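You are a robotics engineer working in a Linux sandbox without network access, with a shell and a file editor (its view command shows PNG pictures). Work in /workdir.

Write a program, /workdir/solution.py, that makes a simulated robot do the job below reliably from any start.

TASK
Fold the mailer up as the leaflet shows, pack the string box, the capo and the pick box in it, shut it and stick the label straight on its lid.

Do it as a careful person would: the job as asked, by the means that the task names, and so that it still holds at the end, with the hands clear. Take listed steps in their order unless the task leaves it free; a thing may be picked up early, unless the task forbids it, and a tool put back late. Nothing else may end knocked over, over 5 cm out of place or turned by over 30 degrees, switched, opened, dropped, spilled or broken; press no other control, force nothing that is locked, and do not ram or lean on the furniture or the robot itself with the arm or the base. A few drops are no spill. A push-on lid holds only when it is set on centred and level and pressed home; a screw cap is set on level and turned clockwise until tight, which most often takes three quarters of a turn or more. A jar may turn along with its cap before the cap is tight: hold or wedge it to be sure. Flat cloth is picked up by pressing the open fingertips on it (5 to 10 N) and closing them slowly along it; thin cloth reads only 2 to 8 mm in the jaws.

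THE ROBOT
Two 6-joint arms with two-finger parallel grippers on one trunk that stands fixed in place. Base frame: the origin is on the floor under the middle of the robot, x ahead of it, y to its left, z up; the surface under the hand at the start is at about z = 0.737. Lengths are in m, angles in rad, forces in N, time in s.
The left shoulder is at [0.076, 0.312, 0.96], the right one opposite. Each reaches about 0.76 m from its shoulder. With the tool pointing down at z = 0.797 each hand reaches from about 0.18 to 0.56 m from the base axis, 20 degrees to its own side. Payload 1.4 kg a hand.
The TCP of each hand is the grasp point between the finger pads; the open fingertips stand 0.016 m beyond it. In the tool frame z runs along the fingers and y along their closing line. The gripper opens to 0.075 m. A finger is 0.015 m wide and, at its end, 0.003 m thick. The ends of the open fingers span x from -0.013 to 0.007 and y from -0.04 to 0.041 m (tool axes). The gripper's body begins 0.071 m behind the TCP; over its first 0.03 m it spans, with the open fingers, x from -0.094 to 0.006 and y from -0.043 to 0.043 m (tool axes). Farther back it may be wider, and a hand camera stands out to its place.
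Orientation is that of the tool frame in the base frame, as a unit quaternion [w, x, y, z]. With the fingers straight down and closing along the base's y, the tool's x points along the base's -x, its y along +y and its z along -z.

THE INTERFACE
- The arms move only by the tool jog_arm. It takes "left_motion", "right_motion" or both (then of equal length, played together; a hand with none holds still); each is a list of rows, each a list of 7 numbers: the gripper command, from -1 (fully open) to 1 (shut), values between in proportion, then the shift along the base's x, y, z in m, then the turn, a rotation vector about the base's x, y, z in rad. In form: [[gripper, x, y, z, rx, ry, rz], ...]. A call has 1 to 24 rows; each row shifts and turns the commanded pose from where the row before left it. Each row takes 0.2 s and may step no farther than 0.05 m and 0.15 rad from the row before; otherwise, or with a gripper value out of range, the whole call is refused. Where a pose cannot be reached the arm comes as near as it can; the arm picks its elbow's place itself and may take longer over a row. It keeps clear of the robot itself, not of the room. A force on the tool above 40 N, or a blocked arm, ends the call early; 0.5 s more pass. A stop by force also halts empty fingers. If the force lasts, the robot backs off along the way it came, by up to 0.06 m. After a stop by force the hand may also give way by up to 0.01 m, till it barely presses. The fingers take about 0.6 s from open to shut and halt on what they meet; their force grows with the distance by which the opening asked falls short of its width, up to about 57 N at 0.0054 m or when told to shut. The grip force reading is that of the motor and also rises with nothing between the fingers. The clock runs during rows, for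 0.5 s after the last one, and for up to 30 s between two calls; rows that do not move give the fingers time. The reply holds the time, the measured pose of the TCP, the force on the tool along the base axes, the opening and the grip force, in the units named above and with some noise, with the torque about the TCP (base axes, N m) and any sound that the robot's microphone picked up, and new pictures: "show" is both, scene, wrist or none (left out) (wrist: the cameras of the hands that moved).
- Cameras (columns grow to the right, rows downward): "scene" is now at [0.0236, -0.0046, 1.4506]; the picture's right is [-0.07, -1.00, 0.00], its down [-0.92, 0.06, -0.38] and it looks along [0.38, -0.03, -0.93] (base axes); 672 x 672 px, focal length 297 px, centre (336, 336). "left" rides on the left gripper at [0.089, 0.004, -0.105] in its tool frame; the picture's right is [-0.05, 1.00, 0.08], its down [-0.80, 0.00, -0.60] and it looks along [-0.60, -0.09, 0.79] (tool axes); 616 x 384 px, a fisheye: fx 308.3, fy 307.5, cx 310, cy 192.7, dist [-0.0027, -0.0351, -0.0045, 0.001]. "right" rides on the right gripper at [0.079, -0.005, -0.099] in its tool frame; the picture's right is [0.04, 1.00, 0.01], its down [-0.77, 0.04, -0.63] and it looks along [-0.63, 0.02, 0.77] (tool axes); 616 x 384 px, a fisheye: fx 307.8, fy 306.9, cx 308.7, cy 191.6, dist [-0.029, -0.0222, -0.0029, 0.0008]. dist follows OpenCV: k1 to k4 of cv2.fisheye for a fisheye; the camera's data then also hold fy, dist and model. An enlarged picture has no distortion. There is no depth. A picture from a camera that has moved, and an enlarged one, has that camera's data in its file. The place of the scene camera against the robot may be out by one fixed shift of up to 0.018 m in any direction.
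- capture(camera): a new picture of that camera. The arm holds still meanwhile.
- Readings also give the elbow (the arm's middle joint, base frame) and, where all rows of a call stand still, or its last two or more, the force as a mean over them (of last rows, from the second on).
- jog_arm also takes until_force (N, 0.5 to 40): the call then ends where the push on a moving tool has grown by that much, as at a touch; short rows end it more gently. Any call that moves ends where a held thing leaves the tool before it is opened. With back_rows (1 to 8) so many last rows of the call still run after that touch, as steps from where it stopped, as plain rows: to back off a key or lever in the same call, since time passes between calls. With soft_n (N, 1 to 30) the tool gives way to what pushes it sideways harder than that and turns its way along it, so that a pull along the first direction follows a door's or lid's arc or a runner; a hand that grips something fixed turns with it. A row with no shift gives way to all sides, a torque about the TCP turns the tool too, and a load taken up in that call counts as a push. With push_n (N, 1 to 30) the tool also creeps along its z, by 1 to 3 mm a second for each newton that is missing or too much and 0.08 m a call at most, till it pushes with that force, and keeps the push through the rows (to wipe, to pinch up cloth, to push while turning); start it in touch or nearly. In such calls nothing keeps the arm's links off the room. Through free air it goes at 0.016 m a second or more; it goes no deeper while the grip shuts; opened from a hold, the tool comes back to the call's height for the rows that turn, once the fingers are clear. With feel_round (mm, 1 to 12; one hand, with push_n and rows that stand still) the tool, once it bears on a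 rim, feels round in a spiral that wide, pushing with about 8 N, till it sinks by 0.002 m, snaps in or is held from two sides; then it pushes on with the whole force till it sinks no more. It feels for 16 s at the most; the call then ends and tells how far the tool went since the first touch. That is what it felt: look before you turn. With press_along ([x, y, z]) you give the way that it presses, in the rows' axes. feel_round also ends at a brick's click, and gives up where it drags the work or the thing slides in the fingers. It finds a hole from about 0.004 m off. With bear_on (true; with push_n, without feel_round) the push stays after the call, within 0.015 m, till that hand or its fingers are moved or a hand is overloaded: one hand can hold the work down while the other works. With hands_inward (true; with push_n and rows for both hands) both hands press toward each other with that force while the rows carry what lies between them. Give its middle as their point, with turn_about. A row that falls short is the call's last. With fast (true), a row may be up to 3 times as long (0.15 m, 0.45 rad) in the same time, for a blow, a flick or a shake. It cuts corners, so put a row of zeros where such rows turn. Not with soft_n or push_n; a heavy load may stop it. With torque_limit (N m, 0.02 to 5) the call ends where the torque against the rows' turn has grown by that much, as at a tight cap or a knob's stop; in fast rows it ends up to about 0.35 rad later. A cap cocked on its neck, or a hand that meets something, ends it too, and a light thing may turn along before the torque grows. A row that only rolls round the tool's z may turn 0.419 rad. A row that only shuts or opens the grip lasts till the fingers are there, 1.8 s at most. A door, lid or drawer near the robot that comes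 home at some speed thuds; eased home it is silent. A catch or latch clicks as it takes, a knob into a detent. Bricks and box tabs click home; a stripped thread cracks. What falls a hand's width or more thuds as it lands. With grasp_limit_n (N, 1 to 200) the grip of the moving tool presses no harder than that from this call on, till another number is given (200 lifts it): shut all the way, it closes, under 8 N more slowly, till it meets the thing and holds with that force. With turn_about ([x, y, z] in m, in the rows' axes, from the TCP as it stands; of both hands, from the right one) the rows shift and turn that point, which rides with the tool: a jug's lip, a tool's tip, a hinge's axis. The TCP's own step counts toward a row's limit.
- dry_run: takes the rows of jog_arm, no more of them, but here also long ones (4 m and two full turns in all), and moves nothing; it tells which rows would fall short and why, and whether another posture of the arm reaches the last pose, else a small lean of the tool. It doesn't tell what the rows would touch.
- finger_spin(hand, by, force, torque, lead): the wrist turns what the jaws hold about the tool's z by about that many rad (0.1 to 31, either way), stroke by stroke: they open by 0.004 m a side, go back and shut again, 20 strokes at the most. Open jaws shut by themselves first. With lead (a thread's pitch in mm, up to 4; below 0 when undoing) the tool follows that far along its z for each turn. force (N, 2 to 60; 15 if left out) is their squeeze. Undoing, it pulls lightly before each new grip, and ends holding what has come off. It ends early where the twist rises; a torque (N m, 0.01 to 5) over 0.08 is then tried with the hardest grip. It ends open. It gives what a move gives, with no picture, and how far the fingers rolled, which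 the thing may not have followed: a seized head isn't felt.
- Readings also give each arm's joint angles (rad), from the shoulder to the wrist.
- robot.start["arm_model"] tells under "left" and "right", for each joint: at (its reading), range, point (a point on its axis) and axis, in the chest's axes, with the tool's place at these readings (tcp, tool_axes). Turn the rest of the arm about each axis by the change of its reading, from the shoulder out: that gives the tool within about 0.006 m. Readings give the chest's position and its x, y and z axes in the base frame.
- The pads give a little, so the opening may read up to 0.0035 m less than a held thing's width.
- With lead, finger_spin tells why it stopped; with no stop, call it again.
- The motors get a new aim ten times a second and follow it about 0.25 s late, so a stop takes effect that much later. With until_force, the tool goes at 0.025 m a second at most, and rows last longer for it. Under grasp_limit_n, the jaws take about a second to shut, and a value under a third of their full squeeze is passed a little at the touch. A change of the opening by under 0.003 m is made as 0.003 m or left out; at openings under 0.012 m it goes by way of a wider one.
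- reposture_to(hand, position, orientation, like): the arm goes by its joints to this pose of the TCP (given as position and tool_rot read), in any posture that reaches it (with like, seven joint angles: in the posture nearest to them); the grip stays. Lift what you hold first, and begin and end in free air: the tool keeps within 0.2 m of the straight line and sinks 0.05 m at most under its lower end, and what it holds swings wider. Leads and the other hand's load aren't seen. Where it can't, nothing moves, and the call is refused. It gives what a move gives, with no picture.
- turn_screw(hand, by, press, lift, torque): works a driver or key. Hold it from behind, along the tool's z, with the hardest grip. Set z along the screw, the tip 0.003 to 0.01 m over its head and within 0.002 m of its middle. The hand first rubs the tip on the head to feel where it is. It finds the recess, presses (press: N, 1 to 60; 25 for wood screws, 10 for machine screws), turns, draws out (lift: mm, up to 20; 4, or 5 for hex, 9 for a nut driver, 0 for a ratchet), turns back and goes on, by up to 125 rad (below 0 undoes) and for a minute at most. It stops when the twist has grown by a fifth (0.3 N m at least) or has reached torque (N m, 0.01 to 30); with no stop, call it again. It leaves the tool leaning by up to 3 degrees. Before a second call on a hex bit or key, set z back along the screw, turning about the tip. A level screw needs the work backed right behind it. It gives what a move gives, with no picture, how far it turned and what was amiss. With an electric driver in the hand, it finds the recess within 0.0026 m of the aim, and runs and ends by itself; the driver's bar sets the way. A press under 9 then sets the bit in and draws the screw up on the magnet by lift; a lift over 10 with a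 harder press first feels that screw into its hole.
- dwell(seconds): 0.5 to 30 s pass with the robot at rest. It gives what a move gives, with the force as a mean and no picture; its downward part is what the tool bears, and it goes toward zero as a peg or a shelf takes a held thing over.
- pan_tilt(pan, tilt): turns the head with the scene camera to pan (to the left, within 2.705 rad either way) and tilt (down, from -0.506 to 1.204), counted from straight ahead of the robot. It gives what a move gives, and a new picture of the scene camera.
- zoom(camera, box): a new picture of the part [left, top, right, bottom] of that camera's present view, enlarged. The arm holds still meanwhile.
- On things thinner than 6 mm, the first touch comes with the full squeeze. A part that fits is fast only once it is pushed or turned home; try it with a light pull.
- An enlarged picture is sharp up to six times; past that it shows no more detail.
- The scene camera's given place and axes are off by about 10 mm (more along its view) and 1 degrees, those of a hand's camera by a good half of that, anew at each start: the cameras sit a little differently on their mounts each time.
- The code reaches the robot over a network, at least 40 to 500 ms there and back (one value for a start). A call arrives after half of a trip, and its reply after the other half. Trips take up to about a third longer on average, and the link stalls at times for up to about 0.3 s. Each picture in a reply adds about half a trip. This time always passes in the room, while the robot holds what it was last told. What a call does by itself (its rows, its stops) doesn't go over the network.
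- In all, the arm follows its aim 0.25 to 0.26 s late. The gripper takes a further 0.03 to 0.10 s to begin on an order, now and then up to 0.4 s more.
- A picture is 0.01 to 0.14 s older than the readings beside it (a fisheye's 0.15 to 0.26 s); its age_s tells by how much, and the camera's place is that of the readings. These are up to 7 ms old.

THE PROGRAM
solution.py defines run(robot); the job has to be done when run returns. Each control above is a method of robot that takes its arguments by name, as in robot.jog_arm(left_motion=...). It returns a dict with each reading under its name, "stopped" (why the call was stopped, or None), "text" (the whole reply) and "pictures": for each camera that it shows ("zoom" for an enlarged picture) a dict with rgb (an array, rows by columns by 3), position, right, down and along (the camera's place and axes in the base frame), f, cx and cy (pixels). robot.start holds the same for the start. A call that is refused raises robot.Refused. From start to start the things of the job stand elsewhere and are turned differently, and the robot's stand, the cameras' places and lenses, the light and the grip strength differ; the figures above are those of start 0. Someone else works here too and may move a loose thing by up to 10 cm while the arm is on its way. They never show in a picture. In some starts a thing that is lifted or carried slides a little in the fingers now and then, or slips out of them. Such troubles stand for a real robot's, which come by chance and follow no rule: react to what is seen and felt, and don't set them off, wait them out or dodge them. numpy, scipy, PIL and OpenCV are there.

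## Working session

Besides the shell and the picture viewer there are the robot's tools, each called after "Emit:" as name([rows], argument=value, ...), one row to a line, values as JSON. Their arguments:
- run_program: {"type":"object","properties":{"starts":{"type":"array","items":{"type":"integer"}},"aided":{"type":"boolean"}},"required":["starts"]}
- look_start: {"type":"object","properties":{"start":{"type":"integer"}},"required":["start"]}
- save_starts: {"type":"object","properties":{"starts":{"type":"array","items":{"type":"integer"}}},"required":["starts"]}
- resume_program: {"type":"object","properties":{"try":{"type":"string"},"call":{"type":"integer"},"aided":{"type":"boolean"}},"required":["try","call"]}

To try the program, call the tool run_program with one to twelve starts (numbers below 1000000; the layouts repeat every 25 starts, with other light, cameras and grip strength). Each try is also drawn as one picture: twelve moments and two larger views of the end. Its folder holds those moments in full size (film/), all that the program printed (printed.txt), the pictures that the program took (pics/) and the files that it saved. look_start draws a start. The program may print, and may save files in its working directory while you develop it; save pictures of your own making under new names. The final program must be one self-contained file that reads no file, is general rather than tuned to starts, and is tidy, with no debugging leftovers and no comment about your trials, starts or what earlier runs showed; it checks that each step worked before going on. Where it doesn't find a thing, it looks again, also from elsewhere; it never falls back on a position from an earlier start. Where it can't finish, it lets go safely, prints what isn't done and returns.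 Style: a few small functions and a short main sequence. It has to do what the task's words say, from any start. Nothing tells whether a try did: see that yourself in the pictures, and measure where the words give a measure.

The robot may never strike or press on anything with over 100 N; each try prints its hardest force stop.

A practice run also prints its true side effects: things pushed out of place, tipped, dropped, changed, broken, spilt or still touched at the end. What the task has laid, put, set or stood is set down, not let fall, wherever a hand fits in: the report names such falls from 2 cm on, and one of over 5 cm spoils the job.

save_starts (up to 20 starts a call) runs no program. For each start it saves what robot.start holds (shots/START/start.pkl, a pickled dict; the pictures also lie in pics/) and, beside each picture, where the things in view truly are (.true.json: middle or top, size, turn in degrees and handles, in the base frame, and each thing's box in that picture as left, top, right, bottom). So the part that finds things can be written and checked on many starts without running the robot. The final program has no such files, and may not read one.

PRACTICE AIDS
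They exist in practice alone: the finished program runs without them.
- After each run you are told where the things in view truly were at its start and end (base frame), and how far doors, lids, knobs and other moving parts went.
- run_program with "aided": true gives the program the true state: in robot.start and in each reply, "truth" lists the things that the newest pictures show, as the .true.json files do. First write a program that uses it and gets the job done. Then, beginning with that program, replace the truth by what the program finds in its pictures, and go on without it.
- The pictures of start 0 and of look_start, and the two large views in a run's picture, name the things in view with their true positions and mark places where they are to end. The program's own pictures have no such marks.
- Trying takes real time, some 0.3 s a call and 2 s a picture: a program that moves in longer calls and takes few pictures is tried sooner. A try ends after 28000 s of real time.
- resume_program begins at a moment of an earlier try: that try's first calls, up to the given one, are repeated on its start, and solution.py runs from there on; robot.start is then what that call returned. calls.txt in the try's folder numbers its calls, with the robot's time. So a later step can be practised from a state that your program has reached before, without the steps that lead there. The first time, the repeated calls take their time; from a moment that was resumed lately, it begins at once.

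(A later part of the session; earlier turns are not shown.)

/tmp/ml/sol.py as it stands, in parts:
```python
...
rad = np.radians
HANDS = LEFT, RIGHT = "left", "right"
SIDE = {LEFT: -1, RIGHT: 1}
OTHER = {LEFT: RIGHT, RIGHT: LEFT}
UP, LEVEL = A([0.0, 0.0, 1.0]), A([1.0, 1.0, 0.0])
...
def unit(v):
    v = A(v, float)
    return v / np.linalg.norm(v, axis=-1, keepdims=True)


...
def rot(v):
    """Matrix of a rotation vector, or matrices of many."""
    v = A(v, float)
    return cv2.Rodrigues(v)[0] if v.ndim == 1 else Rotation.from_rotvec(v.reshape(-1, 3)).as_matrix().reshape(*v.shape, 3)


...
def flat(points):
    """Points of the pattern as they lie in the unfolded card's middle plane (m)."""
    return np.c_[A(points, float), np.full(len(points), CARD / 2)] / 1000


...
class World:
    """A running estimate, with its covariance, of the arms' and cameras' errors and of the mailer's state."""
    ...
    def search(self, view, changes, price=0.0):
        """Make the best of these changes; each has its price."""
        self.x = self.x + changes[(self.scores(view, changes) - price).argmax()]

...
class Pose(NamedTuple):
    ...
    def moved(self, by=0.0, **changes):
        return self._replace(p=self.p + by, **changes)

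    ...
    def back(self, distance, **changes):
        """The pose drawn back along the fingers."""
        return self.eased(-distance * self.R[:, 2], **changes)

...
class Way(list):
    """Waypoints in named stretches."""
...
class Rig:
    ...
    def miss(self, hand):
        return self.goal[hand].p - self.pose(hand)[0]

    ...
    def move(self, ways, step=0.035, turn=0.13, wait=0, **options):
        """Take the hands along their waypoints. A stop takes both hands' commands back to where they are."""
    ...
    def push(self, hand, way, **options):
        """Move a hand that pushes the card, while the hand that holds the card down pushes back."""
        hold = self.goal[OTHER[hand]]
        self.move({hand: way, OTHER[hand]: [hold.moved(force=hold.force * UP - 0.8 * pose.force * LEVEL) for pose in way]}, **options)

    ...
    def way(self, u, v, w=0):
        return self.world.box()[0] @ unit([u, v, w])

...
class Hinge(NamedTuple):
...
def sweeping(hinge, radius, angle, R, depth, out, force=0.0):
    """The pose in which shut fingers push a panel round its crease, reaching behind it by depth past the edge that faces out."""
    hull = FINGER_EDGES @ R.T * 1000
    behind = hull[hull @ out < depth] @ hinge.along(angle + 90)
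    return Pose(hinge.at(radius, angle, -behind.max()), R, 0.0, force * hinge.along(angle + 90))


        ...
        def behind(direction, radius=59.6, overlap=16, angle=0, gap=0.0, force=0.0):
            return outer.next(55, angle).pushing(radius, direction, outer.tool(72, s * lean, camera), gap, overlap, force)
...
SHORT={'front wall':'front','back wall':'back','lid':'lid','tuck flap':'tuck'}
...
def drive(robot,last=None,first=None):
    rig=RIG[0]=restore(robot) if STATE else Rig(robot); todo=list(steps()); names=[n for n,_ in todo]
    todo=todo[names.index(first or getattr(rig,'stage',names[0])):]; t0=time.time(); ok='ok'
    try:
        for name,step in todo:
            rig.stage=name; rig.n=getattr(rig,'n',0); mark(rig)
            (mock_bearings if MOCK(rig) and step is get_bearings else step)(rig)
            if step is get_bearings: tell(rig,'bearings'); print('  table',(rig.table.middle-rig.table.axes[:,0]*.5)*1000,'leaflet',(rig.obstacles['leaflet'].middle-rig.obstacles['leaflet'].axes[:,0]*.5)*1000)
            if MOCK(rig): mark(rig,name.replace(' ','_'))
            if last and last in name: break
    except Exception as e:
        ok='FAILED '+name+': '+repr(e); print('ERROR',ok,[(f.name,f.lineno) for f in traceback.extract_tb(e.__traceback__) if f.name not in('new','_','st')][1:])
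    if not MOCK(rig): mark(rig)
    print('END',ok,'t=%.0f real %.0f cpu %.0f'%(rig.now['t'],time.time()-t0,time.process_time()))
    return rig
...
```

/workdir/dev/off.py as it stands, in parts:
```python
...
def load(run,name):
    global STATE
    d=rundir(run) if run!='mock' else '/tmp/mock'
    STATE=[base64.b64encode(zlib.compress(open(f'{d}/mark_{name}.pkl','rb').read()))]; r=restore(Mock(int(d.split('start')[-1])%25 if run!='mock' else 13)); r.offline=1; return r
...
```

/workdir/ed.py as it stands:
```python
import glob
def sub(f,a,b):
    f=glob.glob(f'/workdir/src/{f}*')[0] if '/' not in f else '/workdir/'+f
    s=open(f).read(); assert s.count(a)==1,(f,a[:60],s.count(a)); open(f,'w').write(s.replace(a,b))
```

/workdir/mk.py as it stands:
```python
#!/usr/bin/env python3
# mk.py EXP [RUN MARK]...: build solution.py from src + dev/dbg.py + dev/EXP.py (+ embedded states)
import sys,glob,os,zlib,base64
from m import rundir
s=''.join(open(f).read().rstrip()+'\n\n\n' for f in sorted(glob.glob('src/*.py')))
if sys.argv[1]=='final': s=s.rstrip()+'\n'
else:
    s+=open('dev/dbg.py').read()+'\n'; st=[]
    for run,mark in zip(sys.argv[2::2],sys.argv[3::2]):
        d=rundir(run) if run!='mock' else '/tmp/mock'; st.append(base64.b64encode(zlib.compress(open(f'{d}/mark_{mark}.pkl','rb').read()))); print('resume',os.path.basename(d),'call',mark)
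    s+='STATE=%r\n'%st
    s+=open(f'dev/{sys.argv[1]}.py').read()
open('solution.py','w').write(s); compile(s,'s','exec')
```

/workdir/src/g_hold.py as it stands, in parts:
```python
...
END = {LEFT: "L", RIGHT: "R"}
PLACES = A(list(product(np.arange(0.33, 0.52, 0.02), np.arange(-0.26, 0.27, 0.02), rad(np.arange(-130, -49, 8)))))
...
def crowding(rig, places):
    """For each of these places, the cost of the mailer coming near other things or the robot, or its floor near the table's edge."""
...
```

```bash
cd /workdir; cat > /tmp/e1.py <<'E'
from ed import sub
sub('d_','''        card = (brown - np.percentile(brown, 40)) * glare + self.backdrop / 2 - 0.14
        card = np.clip(card * 6, -0.5, 0.5) * np.interp(self.backdrop, (0.2, 0.28), (1, 0))
''','''        table, brownest = np.percentile(brown, (40, 95))
        card = ((brown - table) * glare + self.backdrop / 2) / (brownest - table)
        card = np.clip(2.5 * card - 0.7, -0.5, 0.5) * np.interp(self.backdrop, (0.2, 0.28), (1, 0))
''')
sub('g_','''    dislikes = crowding(rig, PLACES) + ((np.abs(PLACES - wish) / [0.03, 0.018, 0.14]) ** [2, 1, 2]).sum(1)
''','''    dislikes = np.concatenate([crowding(rig, some) for some in np.array_split(PLACES, 10)])
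    dislikes += ((np.abs(PLACES - wish) / [0.03, 0.018, 0.14]) ** [2, 1, 2]).sum(1)
''')
E
PYTHONPATH=. python3 /tmp/e1.py; ./tr 119_start17 2>&1 | cut -c1-170
```

```text
73 bearings (0.358 -0.064 -92) 
73 table [225. -70. 733.4] leaflet [720. 5. 733.4]
74 - squaring the mailer up 0
74 MOVE to (0.310 -0.070 -78) 
84 done F12/14 err [0 6 2] 
88 MOVE to (0.295 -0.040 -71) 
95 done F12/9 err [ 1 3 -1] 
99 MOVE to (0.370 -0.040 -53) 
110 done F13/14 
114 MOVE to (0.415 -0.040 -53) 
123 done F14/12 err [1 5 0] 
128 MOVE to (0.430 -0.040 -50) 
138 done F14/15 err [3 2 1] 
142 done F2/3 
143 - back wall 0
159 prised bearL=50
162 peak back=43 bearL=56
166 done F6/15 back=15 bearL=9
170 - back wall 1
170 plan 17 2s l[-160 196 40] t54@-149 c@-71 | r[20 10 21] t43@-99 c@171
181 peak back=102 lid=8 wingL=5
182 done F2/17 back=52 wingL=2
186 - front wall 0
186 here inf -> goal (0.51 -0.04 -58) dislike 3
186 MOVE to (0.495 -0.040 -55) 
196 done F15/10 err [-5 -4 -1] back=48
201 MOVE to (0.480 -0.040 -48) 
212 done F13/12 err [3 4 0] 
216 MOVE to (0.495 -0.040 -55) 
227 done F14/10 err [ 0 -3 -1] 
231 MOVE to (0.480 -0.040 -48) 
242 done F14/12 err [0 4 0] 
247 MOVE to (0.495 -0.040 -55) 
259 done F16/10 err [-1 -3 0] 
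264 MOVE to (0.480 -0.040 -48) 
276 done F13/11 err [0 4 0] 
281 MOVE to (0.495 -0.040 -55) 
296 done F15/9 err [ 0 -4 0] back=46
301 MOVE to (0.480 -0.040 -48) 
315 done F14/11 err [ 0 5 -1] 
319 MOVE to (0.495 -0.040 -55) 
331 done F15/9 err [ 0 -4 0] 
336 MOVE to (0.480 -0.040 -48) 
349 done F12/11 err [1 6 0] 
354 MOVE to (0.495 -0.040 -55) 
369 done F15/12 err [-1 -4 -1] 
374 MOVE to (0.480 -0.040 -48) 
388 done F15/12 err [1 8 0] 
392 no room
392 front wall: the mailer does not turn
394 done F2/4 
396 - front wall 1
396 plan 14 2s l[-134 -82 25] t6@180 c@90 | r[ 20 -48 21] t30@-12 c@-102
415 prised fearL=55
419 peak front=52
423 done F5/12 fearL=9 front=25
428 - front wall 2
428 here 32 -> goal (0.49 -0.04 -58) dislike 2
428 MOVE to (0.490 -0.040 -55) 
439 done F13/11 err [ 4 4 -2] 
443 MOVE to (0.490 -0.040 -58) 
455 done F14/11 
499 done F21/19 err [-3 1 1] fearL=-41 fearR=-41 front=95
503 - back wall 0
553 done F17/25 err [ 5 4 -1] back=150 bearL=-34 bearR=-17 lid=2
558 - left front ear in 0
558 plan 24 66s l[-103 -119 71] t24@-60 c@-105 | r[40 -4 21] t55@-33 c@-104
560 left front ear in: it is not seen where it was
562 done F3/3 back=89
564 - left front ear in 0
564 plan 24 62s l[-103 -120 71] t24@-60 c@-105 | r[40 -4 21] t55@-33 c@-104
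```

```bash
cd /workdir; cat > /tmp/e2.py <<'E'
from ed import sub
sub('g_','''    near = (hop < 9.3) & ((hop > 2) | (rest == 0))
''','''    near = (hop < 9.3) & (rest <= max(rest.flat[hop.argmin()] - 3, 0))
''')
E
PYTHONPATH=. python3 /tmp/e2.py; grep -c "not seen where" runs/119_*/trace.txt; ./tr 119_start4 250 2>&1 | cut -c1-170; echo; ./tr 119_start21 140 2>&1 | cut -c1-170
```

```text
runs/119_start10/trace.txt:0
runs/119_start11/trace.txt:0
runs/119_start14/trace.txt:0
runs/119_start15/trace.txt:0
runs/119_start17/trace.txt:1
runs/119_start18/trace.txt:0
runs/119_start19/trace.txt:0
runs/119_start21/trace.txt:0
runs/119_start23/trace.txt:0
runs/119_start4/trace.txt:0
runs/119_start6/trace.txt:0
runs/119_start8/trace.txt:0
252 done F9/29 back=148 bearL=-3 bearR=-13 lid=2
257 - squaring the mailer up 0
257 MOVE to (0.450 -0.200 -90) 
265 done F15/16 err [-4 4 0] 
269 done F1/4 
270 - left front ear in 0
270 plan 11 6s l[-119 -105 64] t32@-60 c@-48 | r[58 -4 21] t30@-0 c@180
280 peak back=85 fearL=168 front=88
281 done F2/18 fearL=94
285 - left back ear in 0
285 plan 14 21s l[-162 108 48] t48@-160 c@-84 | r[58 -4 21] t55@-30 c@-102
295 peak back=80 bearL=168
296 done F2/18 bearL=94 fearL=86
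300 - right front ear in 0
314 peak fearR=172
315 done F20/2 fearR=96
320 - right back ear in 0
320 here 77 -> goal (0.39 -0.18 -82) dislike 4
320 MOVE to (0.390 -0.180 -82) 
328 done F14/14 err [-4 0 -2] 
332 plan 30 119s r[125 127 35] t48@-40 c@-123 | l[-58 -4 21] t15@-160 c@169
346 peak bearR=168 fearR=105
347 done F19/4 bearR=96 fearR=96 front=86
352 - left side wall 0
352 plan 16 4s l[-195 -8 25] t10@-127 c@-89 | r[40 -4 21] t30@-70 c@-70
367 prised innerL=15 outerL=7 topL=44
370 peak innerL=0 outerL=0 topL=19
372 l at [-153 -7 28] e [-1 -1 -2] F [-1 1 0] trim [0 0 0] gap 0.0
374 nopinch (0.394 -0.179 -80) 
374 left side wall: the fingers close on nothing
375 done F11/25 
379 - left side wall 1
379 here 24 -> goal (0.45 -0.20 -90) dislike 0
379 MOVE to (0.450 -0.200 -90) 
388 done F15/10 err [-4 4 1] 

149 done F14/14 err [-7 -7 6] 
187 front wall: a flap does not come up from the table
188 done F8/17 back=48
192 - front wall 1
208 prised fearL=56
212 peak front=53
216 done F4/15 fearL=9 front=22
220 - front wall 2
260 done F16/21 err [-3 0 1] fearL=-41 fearR=-41 front=95
264 look (0.502 0.049 -82) fearL=-41~-32
264 - back wall 0
316 done F14/29 back=153 bearL=-47 bearR=-26
321 - squaring the mailer up 0
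321 MOVE to (0.450 0.040 -82) 
334 done F15/15 err [-24 -8 -10] bearL=-22 front=90
338 done F1/2 
339 - squaring the mailer up 1
339 MOVE to (0.450 0.040 -82) 
349 done F19/13 err [0 5 2] 
353 done F3/2 
354 - left front ear in 0
354 plan 14 13s l[-111 -117 70] t16@-80 c@-155 | r[58 -4 21] t55@-35 c@-106
364 peak back=88 fearL=165 front=88
365 done F2/19 fearL=92
369 - left back ear in 0
369 plan 18 32s l[-132 104 69] t16@180 c@-95 | r[58 -4 21] t55@-35 c@-106
380 peak back=86 bearL=169
381 done F2/17 bearL=94 fearL=81 front=85
385 - right front ear in 0
395 peak fearR=171 front=86
396 done F20/2 fearR=96
400 - right back ear in 0
400 here 43 -> goal (0.41 0.06 -90) dislike 2
400 MOVE to (0.410 0.060 -90) 
408 done F14/15 
412 plan 22 74s r[134 109 64] t24@0 c@-71 | l[-40 -4 21] t30@-89 c@-89
422 peak err [-4 1 -1] back=39 bearR=122 fearR=115
423 done F26/3 err [-4 1 -1] back=57 bearR=68 fearR=95
427 - right back ear in 1
427 plan 24 83s r[172 23 60] t56@-20 c@-66 | l[-40 -4 21] t55@-150 c@-78
```

```bash
cd /workdir; python3 dev/lg.py 119_start4 358 372 l outerL topL innerL fearL bearL | cut -c1-200; echo; python3 dev/lg.py 119_start21 158 188 l fearL front | cut -c1-200; echo; sed -n '/^412/,/^427/p' runs/119_start21/trace.txt | cut -c1-200;  python3 dev/lg.py 119_start21 412 424 lr bearR back fearR lid wingR | cut -c1-200
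```

```text
358 take_hold  l[-195 -8 27] e[0 0 -2] F[0 0 0] g50 outerL=0 topL=1 innerL=1 fearL=86 box[0 2 1 0 t0] 
361 prise  l[-191 -7 10] e[-1 -1 -2] F[1 -1 1] g50 outerL=0 topL=1 innerL=1 fearL=86 bearL=94 box[0 1 1 0 t0] 
362 settle  l[-191 -7 8] e[-1 -1 -1] F[0 0 0] g50  
363 settle  l[-192 -8 7] e[0 0 0] F[0 0 0] g50  
364 prise  l[-193 -9 2] e[1 1 -1] F[0 0 5] g50 outerL=0 topL=1 innerL=1 fearL=86 box[0 1 1 0 t0] 
365 prise  l[-182 -9 4] e[-5 1 -3] F[-10 0 2] g51 outerL=0 topL=1 innerL=1 fearL=86 bearL=94 box[0 1 1 0 t0] 
366 prise  l[-181 -8 10] e[-6 0 0] F[-11 0 0] g51 outerL=2 topL=2 innerL=1 fearL=86 bearL=94 box[0 1 1 0 t0] 
367 prise  l[-152 -10 57] e[27 2 12] F[-3 0 1] g50 outerL=7 topL=44 innerL=15 fearL=86 bearL=94 box[0 1 1 0 t0] 
368 lift_side  l[-221 -7 13] e[-1 -1 -4] F[1 0 0] g0 outerL=0 topL=19 innerL=-0 fearL=86 box[0 1 1 0 t0] 
369 lift_side  l[-115 -11 7] e[4 3 5] F[-1 1 0] g0 outerL=0 topL=19 innerL=0 fearL=86 bearL=94 box[0 1 1 0 t0] 
370 lift_side  l[-115 -11 7] e[4 3 5] F[0 0 0] g0  
371 lift_side  l[-152 -6 30] e[-2 -2 -3] F[0 0 1] g60  
372 pinch  l[-153 -7 28] e[-1 -1 -2] F[-1 1 0] g0  

158 take_hold  l[-135 -82 25] e[1 0 -1] F[0 0 -1] g50 fearL=0 front=0 box[0 1 2 0 t0] 
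159 take_hold  l[-135 -82 25] e[1 0 -1] F[-1 0 0] g50  
162 prise  l[-132 -81 8] e[1 -1 -1] F[-1 -1 1] g50 fearL=0 front=0 box[0 0 2 -0 t0] 
163 settle  l[-131 -81 7] e[0 -1 0] F[0 0 0] g50  
164 settle  l[-130 -82 6] e[-1 0 1] F[0 0 1] g50  
165 prise  l[-132 -82 2] e[1 0 -2] F[1 -1 6] g50  
166 prise  l[-129 -83 2] e[2 1 -2] F[-5 0 7] g50  
167 prise  l[-124 -83 8] e[-2 1 2] F[-3 1 -1] g50 fearL=4 front=0 box[0 0 2 -0 t0] 
168 prise  l[-117 -86 21] e[3 4 4] F[-1 0 -1] g50 fearL=-0 front=0 box[0 0 2 -0 t0] 
169 prise  l[-130 -83 7] e[-1 1 0] F[0 0 0] g50  
170 settle  l[-132 -84 4] e[1 2 3] F[1 -1 0] g50  
171 settle  l[-131 -80 7] e[-1 -2 -1] F[-1 0 0] g50  
172 settle  l[-132 -82 7] e[0 0 0] F[-1 1 0] g50  
173 prise  l[-132 -81 2] e[1 -1 -2] F[0 1 5] g50  
174 prise  l[-129 -82 3] e[2 0 -2] F[-4 0 4] g50  
175 prise  l[-125 -82 10] e[-2 0 0] F[-3 0 0] g50 fearL=6 front=0 box[0 0 2 -0 t0] 
176 prise  l[-119 -82 22] e[4 0 2] F[0 -1 0] g50 fearL=0 front=0 box[0 0 2 -0 t0] 
177 prise  l[-133 -81 8] e[2 -1 -1] F[0 -1 0] g50  
178 settle  l[-132 -83 6] e[0 1 1] F[-1 -1 0] g50  
179 prise  l[-132 -81 2] e[1 -1 -2] F[1 0 5] g50  
180 prise  l[-129 -82 2] e[3 0 -2] F[-4 -1 4] g50  
181 prise  l[-124 -82 9] e[-2 0 1] F[-2 0 -1] g50 fearL=5 front=0 box[0 0 2 -0 t0] 
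182 prise  l[-121 -83 21] e[6 1 3] F[0 1 -1] g50 fearL=0 front=0 box[0 0 2 -0 t0] 
183 prise  l[-131 -82 7] e[-1 0 -1] F[-1 -1 1] g50  
184 prise  l[-132 -81 2] e[1 -1 -2] F[0 0 6] g50  
185 prise  l[-129 -82 2] e[2 0 -2] F[-4 -1 6] g50  
186 prise  l[-124 -81 8] e[-2 -1 2] F[-3 1 0] g50 fearL=4 front=0 box[0 0 2 -0 t0] 
187 prise  l[-118 -84 19] e[3 2 6] F[0 -1 1] g50 fearL=0 front=0 box[0 0 2 -0 t0] 
188 draw_back  l[-124 -82 84] e[1 -1 4] F[0 1 -1] g65  

412   look (0.408 0.061 -91) err [0 0 0] 
412   plan 22 74s r[134 109  64] t24@0 c@-71 | l[-40  -4  21] t30@-89 c@-89
412    why r 0 cost 21.1 d0.0 slack 343@2/2 table -10@15/26 feeder 20@8/22 card 6@16/23 | [103  19  14] t40@-40 c@-129
412    why l 0 cost 1.2 d0.0 slack 916@1/2 table 9@1/2 card 8@1/2 | [-40  -4   0] t30@-89 c@-89
420    see right 0.36 n 116 [0. 0. 0.] err [-2  1  0]
422    peak (0.408 0.061 -91) err [-4  1 -1] back=39 bearR=122 fearR=115
423    done F26/3 (0.408 0.061 -91) err [-4  1 -1] back=57 bearR=68 fearR=95
427   look (0.413 0.060 -90) err [0 0 0] 
412     wingR=0 box[-1 -2 2 -1 t0] 
413 travel  l[-41 -6 23] e[1 2 -2] F[0 0 1] g0 r[135 110 66] e[-1 0 -2] F[-1 3 -1] g0 bearR=-26 back=85 lid=1 wingR=0 box[0 0 2 0 t0] 
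415 take_hold  l[-41 -6 23] e[1 2 -2] F[0 1 0] g0 r[136 110 64] e[-2 0 0] F[-1 0 0] g0  
416 settle  l[-41 -5 19] e[1 1 1] F[0 0 0] g0 r[136 110 64] e[-2 0 0] F[-1 0 0] g0  
417 take_hold  l[-39 0 7] e[-1 -4 -7] F[-1 -2 4] g0 r[136 110 64] e[-2 0 0] F[0 -1 0] g0 bearR=-26 back=85 wingR=0 box[1 2 2 0 t0] 
418 take_hold  l[-40 -3 3] e[0 -1 -1] F[-1 -5 26] g0 r[136 110 64] e[-2 0 0] F[-1 1 0] g0  
421 step  l[-40 -3 3] e[0 -1 -1] F[0 -4 25] g0 r[110 13 7] e[-7 6 8] F[2 -1 0] g0 bearR=75 back=82 fearR=95 box[1 2 2 0 t0] 
422 step  l[-40 -2 4] e[0 -2 -1] F[-1 -3 24] g0 r[57 47 7] e[-3 4 5] F[1 -2 0] g0 bearR=122 back=39 fearR=115 box[1 4 2 1 t0] 
423 step  l[-40 -2 4] e[0 -2 -1] F[-1 -4 25] g0 r[115 -7 43] e[-2 -1 5] F[0 1 0] g0 bearR=68 back=57 fearR=95 box[1 4 2 1 t0] 
424 let_go  l[-39 3 7] e[-1 -7 -7] F[0 -2 2] g0 r[115 -7 43] e[-1 -1 5] F[-1 1 0] g0 bearR=68 back=58 fearR=95 box[1 5 2 1 t0] 
```

```bash
cd /workdir; cat dev/sum.py | head -20 | cut -c1-200; cat > /tmp/q5.py <<'E'
exec(open('/workdir/dev/off.py').read())
print=builtins.print
def log(d):
    out=[]
    with open(d+'/log.pkl','rb') as f:
        while True:
            try: out.append(pickle.load(f))
            except Exception: return out
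def ang(r):
    T=r['now'].get('truth') or []; T=T['things'] if isinstance(T,dict) else T
    return {SHORT[k['name'][7:]]:k['now'] for k in T if k['name'].startswith('mailer') and 'now' in k}
if __name__=='__main__':
  rows={}
  for d in sorted(glob.glob('/workdir/runs/11[89]_*')):
    if not os.path.exists(d+'/log.pkl'): continue
    L=log(d)
    for a,b in zip(L,L[1:]):
        if not(b['by'][-1].startswith('prise') and a['by'][-1].startswith('prise')): continue
        for h in HANDS:
            fa,fb=a['goal'][h][3],b['goal'][h][3]
            if a['goal'][h][2]>.04 and fa[2]<-3 and np.linalg.norm(fa[:2])>2 and fb[2]>0:
                inw=unit(fa*LEVEL); p=b['goal'][h][0]; an=ang(b); g=round(np.linalg.norm(fa[:2]))
                up=max([v for k,v in an.items() if v<15 and (k[1:4]=='ear' if g<5 else k[:3] in('out','top'))] or [-1])
                rows.setdefault(g,[]).append('%.0f>%.0f:%.0f'%((a['pose'][h][0]-p)@inw*1000,(b['pose'][h][0]-p)@inw*1000,up))
  for g in rows: print(g,' '.join(rows[g]))
E
python3 /tmp/q5.py; grep -h "prised" runs/119*/trace.txt | grep -o "inner.*" | tr '\n' '|'
```

```text
"""per start: troubles, retries, costly plans, bad looks"""
import sys,glob,re,pickle,collections
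def log(d):
    out=[]
    with open(d+'/log.pkl','rb') as f:
        while 1:
            try: out.append(pickle.load(f))
            except EOFError: return out
def ang(r,name):
    t=r['now'].get('truth') or []; t=t['things'] if isinstance(t,dict) else t
    return next((x['now'] for x in t if x['name']=='mailer '+name),None)
if __name__=='__main__':
  for d in sorted((d for a in sys.argv[1:] for d in glob.glob(f'runs/{a}_start*')+glob.glob(f'runs/{a}')),key=lambda s:int(s.split('start')[-1])):
    ev=[]; steps=collections.Counter(); moves=0; end=''
    for l in open(d+'/trace.txt'):
        n,rest=l.rstrip().split(' ',1)
        short=lambda s: re.sub(r'folding |raising |packing |the |wall|lid\'s ','',s).replace('  ',' ').strip()
        if rest.startswith('- '): steps[short(re.sub(r' \d+ t=.*','',rest[2:]))]+=1
        elif rest.startswith('END'): end=rest[4:90]
        elif 'MOVE' in rest: moves+=1
3 -1>2:6 -4>2:10 1>2:10 -4>1:5 -2>1:5 0>2:4 1>2:9 2>3:10 2>2:9 -3>2:6 2>3:6 -0>2:4 -2>3:3 -2>2:4 -2>2:3 1>2:10 -0>3:9
4 -2>2:9 -1>2:9 -3>3:3 -0>3:2 1>1:9 0>2:6 -0>2:9 -0>2:4 -0>2:4 -3>1:9 -1>2:9 -2>1:10 -1>1:6 -1>2:4 -2>2:9 -2>2:3 -3>2:5 -2>2:5 -3>2:4 -2>2:10 -2>1:9 -1>2:5 -1>2:9 -0>2:10 -1>2:5 1>1:7 -2>2:6 -3>1:9 1>2:9 -2>2:3 0>2:4 -2>1:9 -3>2:4 -2>2:5 -3>2:3 1>2:6 -2>2:9 -2>2:9 -3>2:9 -2>2:9 2>3:8 -1>3:8 1>2:6 1>2:9 -1>2:4 -1>2:9 1>2:6 -1>2:10
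8 3>3:2 26>27:0 27>28:0 26>28:0 26>27:0 24>27:1 23>27:1 25>30:1 28>46:1 25>27:1 26>29:1 25>28:1 35>46:1 4>4:2 3>3:2 3>4:2 4>4:3 4>4:2 3>3:2 4>4:2 4>4:2 4>4:2 2>2:2 5>6:13 4>4:2 2>2:2 2>3:6 4>5:4 3>3:2 2>3:6 3>4:2 0>0:2
11 4>5:2 5>6:2 4>4:2 5>6:3 5>6:2 4>4:2 4>5:3
innerL=13 outerL=6 topL=61|innerL=14 outerL=4 topL=64|innerL=13 outerL=8 topL=66|innerL=15 outerL=6 topL=50|innerL=15 outerL=7 topL=44|innerL=13 outerL=8 topL=62|innerL=92 innerR=13 outerR=6 topL=88 topR=67|
```

```bash
cd /workdir; cp /tmp/q5.py dev/logs.py; sed -i '/^if __name__/,$d' dev/logs.py; cat > /tmp/q6.py <<'E'
exec(open('/workdir/dev/logs.py').read())
for d in sorted(glob.glob('/workdir/runs/11[89]_*')):
    if not os.path.exists(d+'/log.pkl'): continue
    L={r['n']:r for r in log(d)}; cur=None
    for l in open(d+'/trace.txt'):
        m=re.search(r'- folding the (\w+) (\w+) ear in (\d)',l)
        if m: cur=m.groups()
        elif ' - ' in l: cur=None
        if cur and ' peak' in l and cur[1]==sys.argv[1]:
            n=int(l.split()[0]); h,wall,_=cur; e=wall[0]+'ear'+END[h]; s=''
            for r in (L[n-1],L[n]):
                if r['control']!='jog_arm': continue
                x=r['x'][World.BOX]; R=rot(UP*x[5]); t=x[:3]; a=ang(r); T=R.T@r['pose'][h][1]; b=-T[:,2]*[SIDE[h],1,1]; c=T[:,0]*[SIDE[h],1,1]
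                p=(r['pose'][h][0]-t)@R*1000*[SIDE[h],1,1]
                s+=' | %s t%2.0f@%4.0f c%4.0f ear %3.0f wall %3.0f'%(p.round().astype(int),np.degrees(np.arccos(b[2])),np.degrees(np.arctan2(b[1],b[0])),np.degrees(np.arctan2(c[1],c[0])),a.get(e,-99),a.get(wall,-99))
            print(d[14:].replace('_start','/').ljust(7),h[0],cur[2],s)
E
python3 /tmp/q6.py back
```

```text
118/0   l 0  | [75 23  9] t46@ -65 c -84 ear 126 wall  85 | [53 50 11] t39@ -81 c   0 ear 171 wall  82
118/0   r 0  | [96 22 15] t43@ -41 c-137 ear  96 wall  84 | [52 51 15] t64@ -59 c-134 ear 167 wall  80
118/1   l 0  | [88 20 12] t56@ -40 c-104 ear 100 wall  86 | [51 48 12] t47@-100 c -74 ear 168 wall  84
118/1   r 0  | [54 53 13] t63@ -59 c-134 ear 170 wall  83 | [54 53 13] t63@ -59 c-134 ear 170 wall  83
118/12  l 0  | [73 23  9] t56@ -40 c -95 ear 123 wall  85 | [54 48 11] t47@ -80 c -27 ear 168 wall  82
118/12  r 0  | [90 22 17] t55@ -41 c-130 ear 103 wall  81 | [55 52 15] t64@ -60 c-128 ear 165 wall  80
118/13  l 0  | [83 20  9] t52@ -46 c -79 ear 110 wall -99 | [57 46 10] t48@-101 c -80 ear 164 wall  81
118/13  r 0  | [75 25 16] t55@ -40 c-132 ear 124 wall  82 | [53 51 14] t64@ -60 c-131 ear 170 wall  79
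118/16  l 0  | [83 19  9] t48@ -48 c-117 ear 105 wall -99 | [55 46 10] t47@-100 c -88 ear 164 wall  78
118/16  r 0  | [90 23 20] t55@ -41 c-129 ear 104 wall  80 | [56 49 15] t64@ -40 c-128 ear 165 wall  80
118/20  l 0  | [84 20 14] t36@ -74 c-141 ear 114 wall  82 | [54 47 12] t47@-100 c -75 ear 166 wall  79
118/20  r 0  | [74 26 17] t55@ -40 c-130 ear 122 wall  78 | [54 52 13] t64@ -60 c-129 ear 167 wall  78
118/3   l 0  | [95 21 18] t46@ -64 c-118 ear  95 wall -99 | [54 48 12] t47@-100 c -86 ear 167 wall  79
118/3   r 0  | [99 21 19] t56@ -40 c -84 ear  85 wall -99 | [52 52 14] t55@ -80 c -61 ear 172 wall  80
118/5   l 0  | [72 26 13] t55@ -40 c-126 ear 124 wall  86 | [54 50 12] t48@-100 c -75 ear 169 wall  82
118/5   r 0  | [85 23 16] t52@ -41 c-131 ear 109 wall  82 | [53 46 10] t64@ -39 c-130 ear 161 wall  82
118/7   l 0  | [56 49 11] t39@ -81 c   1 ear 167 wall  81 | [56 49 11] t39@ -81 c   1 ear 167 wall  81
118/7   r 1  | [53 54  9] t63@ -59 c-140 ear 172 wall  76 | [53 54  9] t63@ -59 c-140 ear 172 wall  76
119/10  l 0  | [117  29  15] t56@ -21 c   2 ear  64 wall  86 | [55 49 15] t31@ -80 c   7 ear 165 wall  86
119/11  l 0  | [104  18  12] t51@ -40 c -40 ear  84 wall -99 | [56 45  6] t30@ -60 c   4 ear 162 wall  83
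119/11  r 0  | [76 25 14] t55@ -40 c-131 ear 121 wall  82 | [54 52 13] t64@ -60 c-131 ear 170 wall  81
119/14  l 0  | [77 22  9] t55@ -40 c-101 ear 116 wall  90 | [55 48 10] t55@-100 c -49 ear 168 wall  88
119/14  r 0  | [108  22  13] t40@ -41 c-133 ear  83 wall  85 | [54 52 13] t64@ -60 c-133 ear 169 wall  85
119/15  l 0  | [78 23  9] t56@ -41 c -96 ear 116 wall  90 | [54 47 13] t56@-100 c -43 ear 168 wall  86
119/18  l 0  | [94 20  8] t39@ -61 c-138 ear 100 wall  88 | [58 48 11] t47@-101 c -91 ear 166 wall  83
119/18  r 0  | [82 23 15] t52@ -40 c-132 ear 114 wall  82 | [53 51 12] t64@ -59 c-131 ear 171 wall  82
119/19  l 0  | [98 20 13] t48@ -41 c -42 ear  92 wall -99 | [55 50 11] t31@ -81 c   1 ear 169 wall  83
119/19  r 0  | [108  21  16] t39@ -41 c-133 ear  82 wall  80 | [53 51 13] t64@ -60 c-135 ear 166 wall  80
119/21  l 0  | [100  23  11] t56@ -41 c-112 ear  89 wall -99 | [56 48 10] t56@-100 c -49 ear 169 wall  86
119/21  r 0  | [110  13   7] t38@ -39 c-129 ear  75 wall  82 | [57 47  7] t63@ -59 c-128 ear 122 wall  39
119/23  l 0  | [97 20  9] t49@ -39 c -50 ear  95 wall -99 | [55 48 13] t31@ -61 c   4 ear 161 wall  82
119/23  r 0  | [77 26 17] t47@ -40 c-137 ear 122 wall  84 | [52 51 13] t63@ -60 c-136 ear 170 wall  82
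119/4   l 0  | [80 24 13] t49@ -53 c -78 ear 117 wall  84 | [54 50 13] t47@ -80 c -39 ear 168 wall  80
119/4   r 0  | [52 52 14] t64@ -60 c-136 ear 168 wall  80 | [52 52 14] t64@ -60 c-136 ear 168 wall  80
119/6   l 0  | [113  25  14] t48@ -21 c   6 ear  70 wall -99 | [58 48 12] t39@ -80 c -16 ear 166 wall  84
119/6   r 0  | [93 25 16] t47@ -41 c-136 ear 102 wall  84 | [54 52 11] t64@ -60 c-134 ear 172 wall  80
```

```bash
cd /workdir; cat > /tmp/e3.py <<'E'
from ed import sub
sub('h_','''    inward = unit(way[4].force * LEVEL)
    for _ in range(4):''','''    inward, grip = unit(way[4].force * LEVEL), np.linalg.norm(way[4].force * LEVEL)
    for _ in range(4):''')
sub('h_','''        before = (rig.pose(hand)[0] - way[5].p) @ inward
        rig.push(hand, way[5:6], step=0.004)
        if (rig.pose(hand)[0] - way[5].p) @ inward < min(0.009, before + 0.004):
''','''        rig.push(hand, way[5:6], step=0.004)
        if -rig.miss(hand) @ inward < 0.004 + 0.0006 * grip:
''')
sub('h_','163, 11)','159, 11)')
sub('i_','''    stages = []
    for k, angle in enumerate(np.linspace(rig.world.angle(name) - 16, peak, 14)):
''','''    stages, angles = [], np.linspace(rig.world.angle(name) - 16, peak, 14)
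    for k, angle in enumerate(angles):
''')
sub('i_','''        stages.append([(dislike, [pose.back(0.06), pose.back(0.03)] * (k == 0) + [pose])
                       for dislike, R in zip(dislikes, leans) for pose in [sweeping(ear, 43, angle, R, 35, upward)]])
''','''        poses = [sweeping(ear, 43, angle, R, 35, upward).moved(UP * 0.006 * max(np.sin(rad(angle)), 0)) for R in leans]
        stages.append([(dislike, [pose.back(0.06), pose.back(0.03)] * (k == 0) + [pose]) for dislike, pose in zip(dislikes, poses)])
''')
sub('i_','''        push = sum(pushes, [])
        yield sum(dislikes) / 4, Way(push=push, leave=[pose.moved(UP * 0.005) for pose in push[-2:-5:-1]] + [push[-4].back(0.06)])
''','''        push, flush = sum(pushes, []), 2 + (angles < 16).sum()
        yield sum(dislikes) / 4, Way(straighten=push[:flush], push=push[flush:],
                                     leave=[pose.moved(UP * 0.005) for pose in push[-2:-5:-1]] + [push[-4].back(0.06)])
''')
sub('i_','''        rig.move({hand: way.push}, step=0.015, wait=10 + 10 * tries)
''','''        rig.move({hand: way.straighten}, step=0.015, wait=9)
        rig.move({hand: way.push}, step=0.012, wait=10 + 10 * tries)
''')
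sub('i_','''behind(30, 82, 0), behind(8, 69, 0)],''','''behind(30, 82, 0), behind(7, 69, 0), behind(22, overlap=15)],''')
sub('i_','''        rig.move({hand: [rig.goal[hand]], OTHER[hand]: [hold.moved(force=0.6 * hold.force * UP)]}, wait=1)
        rig.move({hand: [squeeze]}, step=0.008, wait=4, grasp_limit_n=200)
''','''        rig.move({hand: [rig.goal[hand]], OTHER[hand]: [hold.moved(force=0.8 * hold.force * UP)]}, wait=1)
        with suppress(Trouble):
            rig.move({hand: [squeeze]}, step=0.008, wait=4, grasp_limit_n=200)
''')
E
PYTHONPATH=. python3 /tmp/e3.py; python3 /tmp/q6.py front | cut -c1-150; python3 dev/sum.py 119 | cut -c1-300
```

```text
118/0   l 0  | [ 90 -25  10] t30@ -40 c -86 ear 103 wall  84 | [ 56 -42  13] t16@ -42 c-103 ear 162 wall  81
118/0   r 0  | [ 82 -23  20] t29@ -28 c-107 ear 116 wall  80 | [ 56 -43  16] t56@  -1 c -84 ear 164 wall  80
118/1   l 0  | [ 74 -19  16] t40@ -21 c-120 ear 126 wall  84 | [ 53 -43  11] t56@  -0 c -86 ear 167 wall  82
118/1   r 0  | [110 -25  16] t35@ -40 c -84 ear  76 wall  84 | [ 55 -44  17] t56@  -1 c -95 ear 166 wall  81
118/12  l 0  | [ 72 -22  14] t42@ -22 c-127 ear 130 wall  85 | [ 53 -43  14] t64@  -1 c -75 ear 166 wall  82
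118/12  r 0  | [ 89 -23  17] t27@ -42 c-104 ear 107 wall  84 | [ 59 -45  12] t55@  -1 c -86 ear 165 wall  82
118/13  l 0  | [ 78 -19  13] t40@ -22 c-124 ear 121 wall  86 | [ 54 -43  13] t56@  -1 c -89 ear 166 wall  84
118/13  r 0  | [ 95 -25  13] t22@ -41 c -95 ear  94 wall  86 | [ 54 -46  13] t56@  -1 c -91 ear 171 wall  82
118/16  l 0  | [ 69 -26   9] t34@  -2 c-141 ear 138 wall  90 | [ 56 -37   8] t40@  -1 c-126 ear 161 wall  89
118/16  r 0  | [102 -24  12] t22@ -31 c -89 ear  84 wall  90 | [ 57 -43  13] t56@  -1 c -89 ear 163 wall  87
118/20  l 0  | [ 99 -21   6] t31@ -40 c-100 ear  87 wall  92 | [ 54 -43  11] t56@  -1 c -86 ear 168 wall  88
118/20  r 0  | [108 -24  12] t31@ -40 c -82 ear  77 wall  87 | [ 57 -43  11] t55@  -1 c -84 ear 167 wall  86
118/3   l 0  | [ 89 -19   9] t27@ -30 c -94 ear 104 wall  92 | [ 55 -41  13] t55@  -1 c -91 ear 165 wall  88
118/3   r 0  | [105 -24   6] t32@ -21 c -68 ear  82 wall  92 | [ 55 -43  14] t 8@  13 c-109 ear 166 wall  87
118/5   l 0  | [ 97 -20   6] t39@ -40 c-103 ear  93 wall  92 | [ 55 -30  11] t48@ -21 c-105 ear 154 wall  88
118/5   r 0  | [ 91 -22  12] t35@ -31 c -83 ear 101 wall  87 | [ 57 -42  10] t56@  -1 c -83 ear 166 wall  86
118/7   l 0  | [ 92 -24  11] t23@ -41 c -84 ear  97 wall  87 | [ 54 -44  13] t56@  -1 c -85 ear 169 wall  83
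118/7   r 0  | [ 71 -29  17] t 8@ -47 c-120 ear 131 wall  81 | [ 55 -44  16] t 7@   7 c-119 ear 161 wall  81
119/10  l 0  | [120 -31   7] t27@ -34 c -92 ear  26 wall 106 | [ 75 -37   6] t45@ -20 c-108 ear  26 wall  99
119/10  l 1  | [ 53 -39  14] t55@  -2 c -93 ear 172 wall  82 | [ 53 -39  14] t55@  -2 c -93 ear 172 wall  82
119/10  r 0  | [124 -34  13] t27@ -73 c-130 ear  50 wall  84 | [ 57 -48  13] t40@  19 c-143 ear 170 wall  85
119/11  l 0  | [111 -41   5] t26@ -36 c-107 ear  20 wall 108 | [ 75 -38   3] t45@ -19 c-107 ear  20 wall 107
119/11  l 1  | [ 68 -27   7] t48@ -21 c-114 ear 142 wall  90 | [ 57 -46   8] t56@  -1 c -93 ear 172 wall  88
119/11  r 0  | [108 -23  11] t31@ -41 c -85 ear  77 wall  87 | [ 55 -44  12] t48@  -1 c -97 ear 171 wall  87
119/14  l 0  | [ 90 -23  21] t26@ -55 c-121 ear 108 wall  83 | [ 53 -46  17] t56@  -1 c -88 ear 170 wall  83
119/14  r 0  | [ 87 -23  21] t29@ -28 c-139 ear 113 wall  82 | [ 55 -47  16] t56@  -1 c -93 ear 168 wall  82
119/15  l 0  | [ 99 -21   6] t39@ -41 c -99 ear  88 wall  92 | [ 58 -24  11] t48@ -21 c-117 ear 143 wall  89
119/15  l 1  | [ 55 -36  12] t48@ -21 c-103 ear 157 wall  86 | [ 55 -36  12] t48@ -21 c-103 ear 157 wall  86
119/18  l 0  | [ 97 -17   8] t31@ -41 c-117 ear  97 wall  92 | [ 53 -43  13] t56@  -1 c -93 ear 168 wall  89
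119/18  r 0  | [ 96 -23   7] t31@ -40 c -91 ear  94 wall  89 | [ 56 -43  10] t56@  -1 c -88 ear 168 wall  87
119/19  l 0  | [ 64 -46  11] t32@  24 c-175 ear  17 wall 113 | [ 71 -60  18] t39@  26 c-155 ear  17 wall 113
119/19  l 1  | [ 55 -43  10] t55@  -1 c -84 ear 169 wall  87 | [ 55 -43  10] t55@  -1 c -84 ear 169 wall  87
119/19  r 0  | [113 -26  10] t33@ -62 c -97 ear  69 wall  87 | [ 55 -44  14] t56@  -1 c -85 ear 169 wall  86
119/21  l 0  | [ 89 -22   9] t31@ -41 c -90 ear 102 wall  89 | [ 56 -41  12] t56@  -1 c -88 ear 165 wall  88
119/21  r 0  | [100 -23  12] t31@ -40 c -99 ear  86 wall  87 | [ 55 -44  13] t56@  -1 c -93 ear 171 wall  86
119/23  l 0  | [122 -35   8] t18@ -21 c -47 ear  38 wall  95 | [ 75 -52   8] t54@   4 c -74 ear  42 wall  94
119/23  l 1  | [ 63 -27  12] t48@ -21 c-114 ear 141 wall  89 | [ 55 -45  11] t56@  -1 c -94 ear 167 wall  87
119/23  r 0  | [100 -21  12] t31@ -31 c -85 ear  87 wall  87 | [ 54 -43  13] t48@  -1 c -97 ear 169 wall  86
119/4   l 0  | [ 72 -23   9] t40@ -21 c-116 ear 129 wall  90 | [ 53 -44  14] t56@  -1 c -90 ear 168 wall  88
119/4   r 0  | [107 -23  13] t23@ -41 c -92 ear  78 wall  88 | [ 55 -46  11] t48@  -1 c -90 ear 172 wall  87
119/6   l 0  | [105 -21   6] t31@ -40 c -93 ear  82 wall  92 | [ 59 -31   9] t48@ -21 c-105 ear 153 wall  90
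119/6   r 0  | [108 -20  12] t32@ -40 c -83 ear  78 wall  87 | [ 58 -40  10] t56@  -1 c -84 ear 163 wall  86
== 119_start4  | moves 4 | 
    374 left side : fingers close on nothing
== 119_start6  | moves 5 | squaring mailer up×2 packing×2
== 119_start8  | moves 11 | squaring mailer up×2
    392 cost146; 393 STOP; 393 left front ear in: an arm was stopped on its way
== 119_start10  | moves 5 | left front ear in×2
== 119_start11  | moves 6 | squaring mailer up×2 left front ear in×2 left side×3
    431 STOP; 431 left side : an arm was stopped on its way
== 119_start14  | moves 6 | 
== 119_start15  | moves 1 | left front ear in×2
== 119_start17  | moves 19 | front×3 left front ear in×2
    392 front : mailer does not turn; 560 left front ear in: it is not seen where it was
== 119_start18  | moves 3 | left side×3
    393 STOP; 393 left side : an arm was stopped on its way
== 119_start19  | moves 4 | left front ear in×2
== 119_start21  | moves 4 | front×3 squaring mailer up×2 right back ear in×2
    187 front : a flap does not come up from table
== 119_start23  | moves 8 | squaring mailer up×2 left front ear in×2
```

```bash
cd /workdir; sed -i 's/159, 11)/156, 11)/' src/h_walls.py; sed -i "s/time.time()-t0,time.process_time()))/time.time()-t0,time.process_time()),'MB',__import__('resource').getrusage(0).ru_maxrss\/\/1024)/" dev/dbg.py; ./mk.py all; cp solution.py /tmp/ml/sol.py; export OMP_NUM_THREADS=1 OPENBLAS_NUM_THREADS=1; for n in 17 22; do SOL=/tmp/ml/sol.py timeout 560 python3 dev/mock.py $n > /tmp/ml/$n.txt 2>&1 & done; wait; for n in 17 22; do grep -E " - |MOVE|plan|END|here|: " /tmp/ml/$n.txt | cut -c1-60 | awk '{$1="";printf "%s;",$0}' | sed 's/ - /\n/g; s/[lr]\[[^;]*;/;/g; s/crowd[^;]*;/;/g'; echo; done
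```

```text
squaring the mailer up 0 t=3; MOVE to (0.300 -0.055 -74) ; MOVE to (0.330 -0.040 -60) ; MOVE to (0.450 -0.040 -50) ;
raising the back wall 0 t=61; plan 0 1s ;
raising the back wall 1 t=102; here inf -> goal (0.47 -0.04 -50) dislike 0; MOVE to (0.470 -0.040 -50) ; plan 12 6s ;
raising the front wall 0 t=143; here 31 -> goal (0.51 -0.04 -58) dislike 0; MOVE to (0.510 -0.040 -58) ; plan 1 7s ;
raising the front wall 1 t=207; plan 2 1s ;
raising the back wall 0 t=239; plan 0 1s ;
folding the left front ear in 0 t=279; plan 7 3s ;
folding the left back ear in 0 t=307; plan 10 6s ;
folding the right front ear in 0 t=338; plan 19 36s ;
folding the right back ear in 0 t=370; here 165 -> goal (0.33 -0.02 -66) dislike 4; MOVE to (0.435 -0.035 -45) ; MOVE to (0.330 -0.020 -56) ; MOVE to (0.330 -0.020 -66) ; plan 32 107s ;
folding the left side wall 0 t=465; here inf -> goal (0.51 -0.04 -58) dislike 0; MOVE to (0.390 -0.025 -44) ; MOVE to (0.510 -0.040 -55) ; MOVE to (0.510 -0.040 -58) ; plan 20 15s ;
folding the left side wall 1 t=580; plan 17 2s ;
folding the right side wall 0 t=614; here inf -> goal (0.45 0.04 -98) dislike 2; MOVE to (0.465 0.040 -81) ; MOVE to (0.450 0.040 -98) ; plan 25 12s ;
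folding the right side wall 1 t=695; plan 9 0s ;
packing 0 t=730; plan 4 0s ;
packing 1 t=752; plan 0 0s ;
packing 2 t=774; plan 3 0s ;
squaring the mailer up 0 t=795; MOVE to (0.410 -0.000 -82) ;
folding the lid's right wing 0 t=810; plan 9 0s ;
folding the lid's left wing 0 t=841; plan 10 1s ;
folding the lid's tuck flap 0 t=871; plan 9 1s ;
shutting the lid 0 t=901; plan 13 1s ;
shutting the lid 1 t=934; plan 0 0s ;
sticking the label on 0 t=962; plan 4 0s ; END ok t=1045 real 233 cpu 232 MB 264;

raising the back wall 0 t=4; here inf -> goal (0.45 0.22 -74) dislike 0; MOVE to (0.450 0.220 -74) ; plan 0 7s ;
raising the back wall 1 t=64; here inf -> goal (0.43 0.20 -66) dislike 1; MOVE to (0.430 0.200 -66) ; plan 0 6s ;
raising the front wall 0 t=107; here inf -> goal (0.41 -0.00 -106) dislike 10; MOVE to (0.365 0.135 -89) ; MOVE to (0.395 0.015 -103) ; MOVE to (0.410 -0.000 -106) ; plan 0 19s ;
raising the front wall 1 t=200; plan 1 1s ;
raising the back wall 0 t=231; plan 9 1s ;
squaring the mailer up 0 t=273; MOVE to (0.430 -0.040 -98) ;
folding the left front ear in 0 t=289; plan 8 2s ;
folding the left back ear in 0 t=318; plan 17 31s ;
folding the right front ear in 0 t=347; plan 10 5s ;
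folding the right back ear in 0 t=378; here 41 -> goal (0.41 -0.06 -90) dislike 1; MOVE to (0.410 -0.060 -90) ; plan 21 70s ;
folding the left side wall 0 t=422; plan 33 9s ;
folding the left side wall 1 t=469; plan 18 3s ;
folding the right side wall 0 t=504; plan 25 6s ;
folding the right side wall 1 t=554; plan 24 2s ;
packing 0 t=590; plan 2 0s ;
packing 1 t=617; plan 0 0s ;
packing 2 t=642; plan 4 0s ;
squaring the mailer up 0 t=667; MOVE to (0.390 -0.000 -98) ;
folding the lid's right wing 0 t=683; here 29 -> goal (0.41 -0.06 -90) dislike 1; MOVE to (0.410 -0.060 -90) ; plan 10 2s ;
folding the lid's left wing 0 t=730; here inf -> goal (0.37 -0.00 -106) dislike 4; MOVE to (0.370 -0.000 -106) ; plan 8 2s ;
folding the lid's tuck flap 0 t=778; plan 6 1s ;
shutting the lid 0 t=808; plan 7 0s ;
shutting the lid 1 t=840; plan 2 0s ;
sticking the label on 0 t=867; here 103 -> goal (0.41 -0.06 -90) dislike 1; MOVE to (0.410 -0.060 -90) ; plan 4 4s ; END ok t=964 real 191 cpu 190 MB 304;
```

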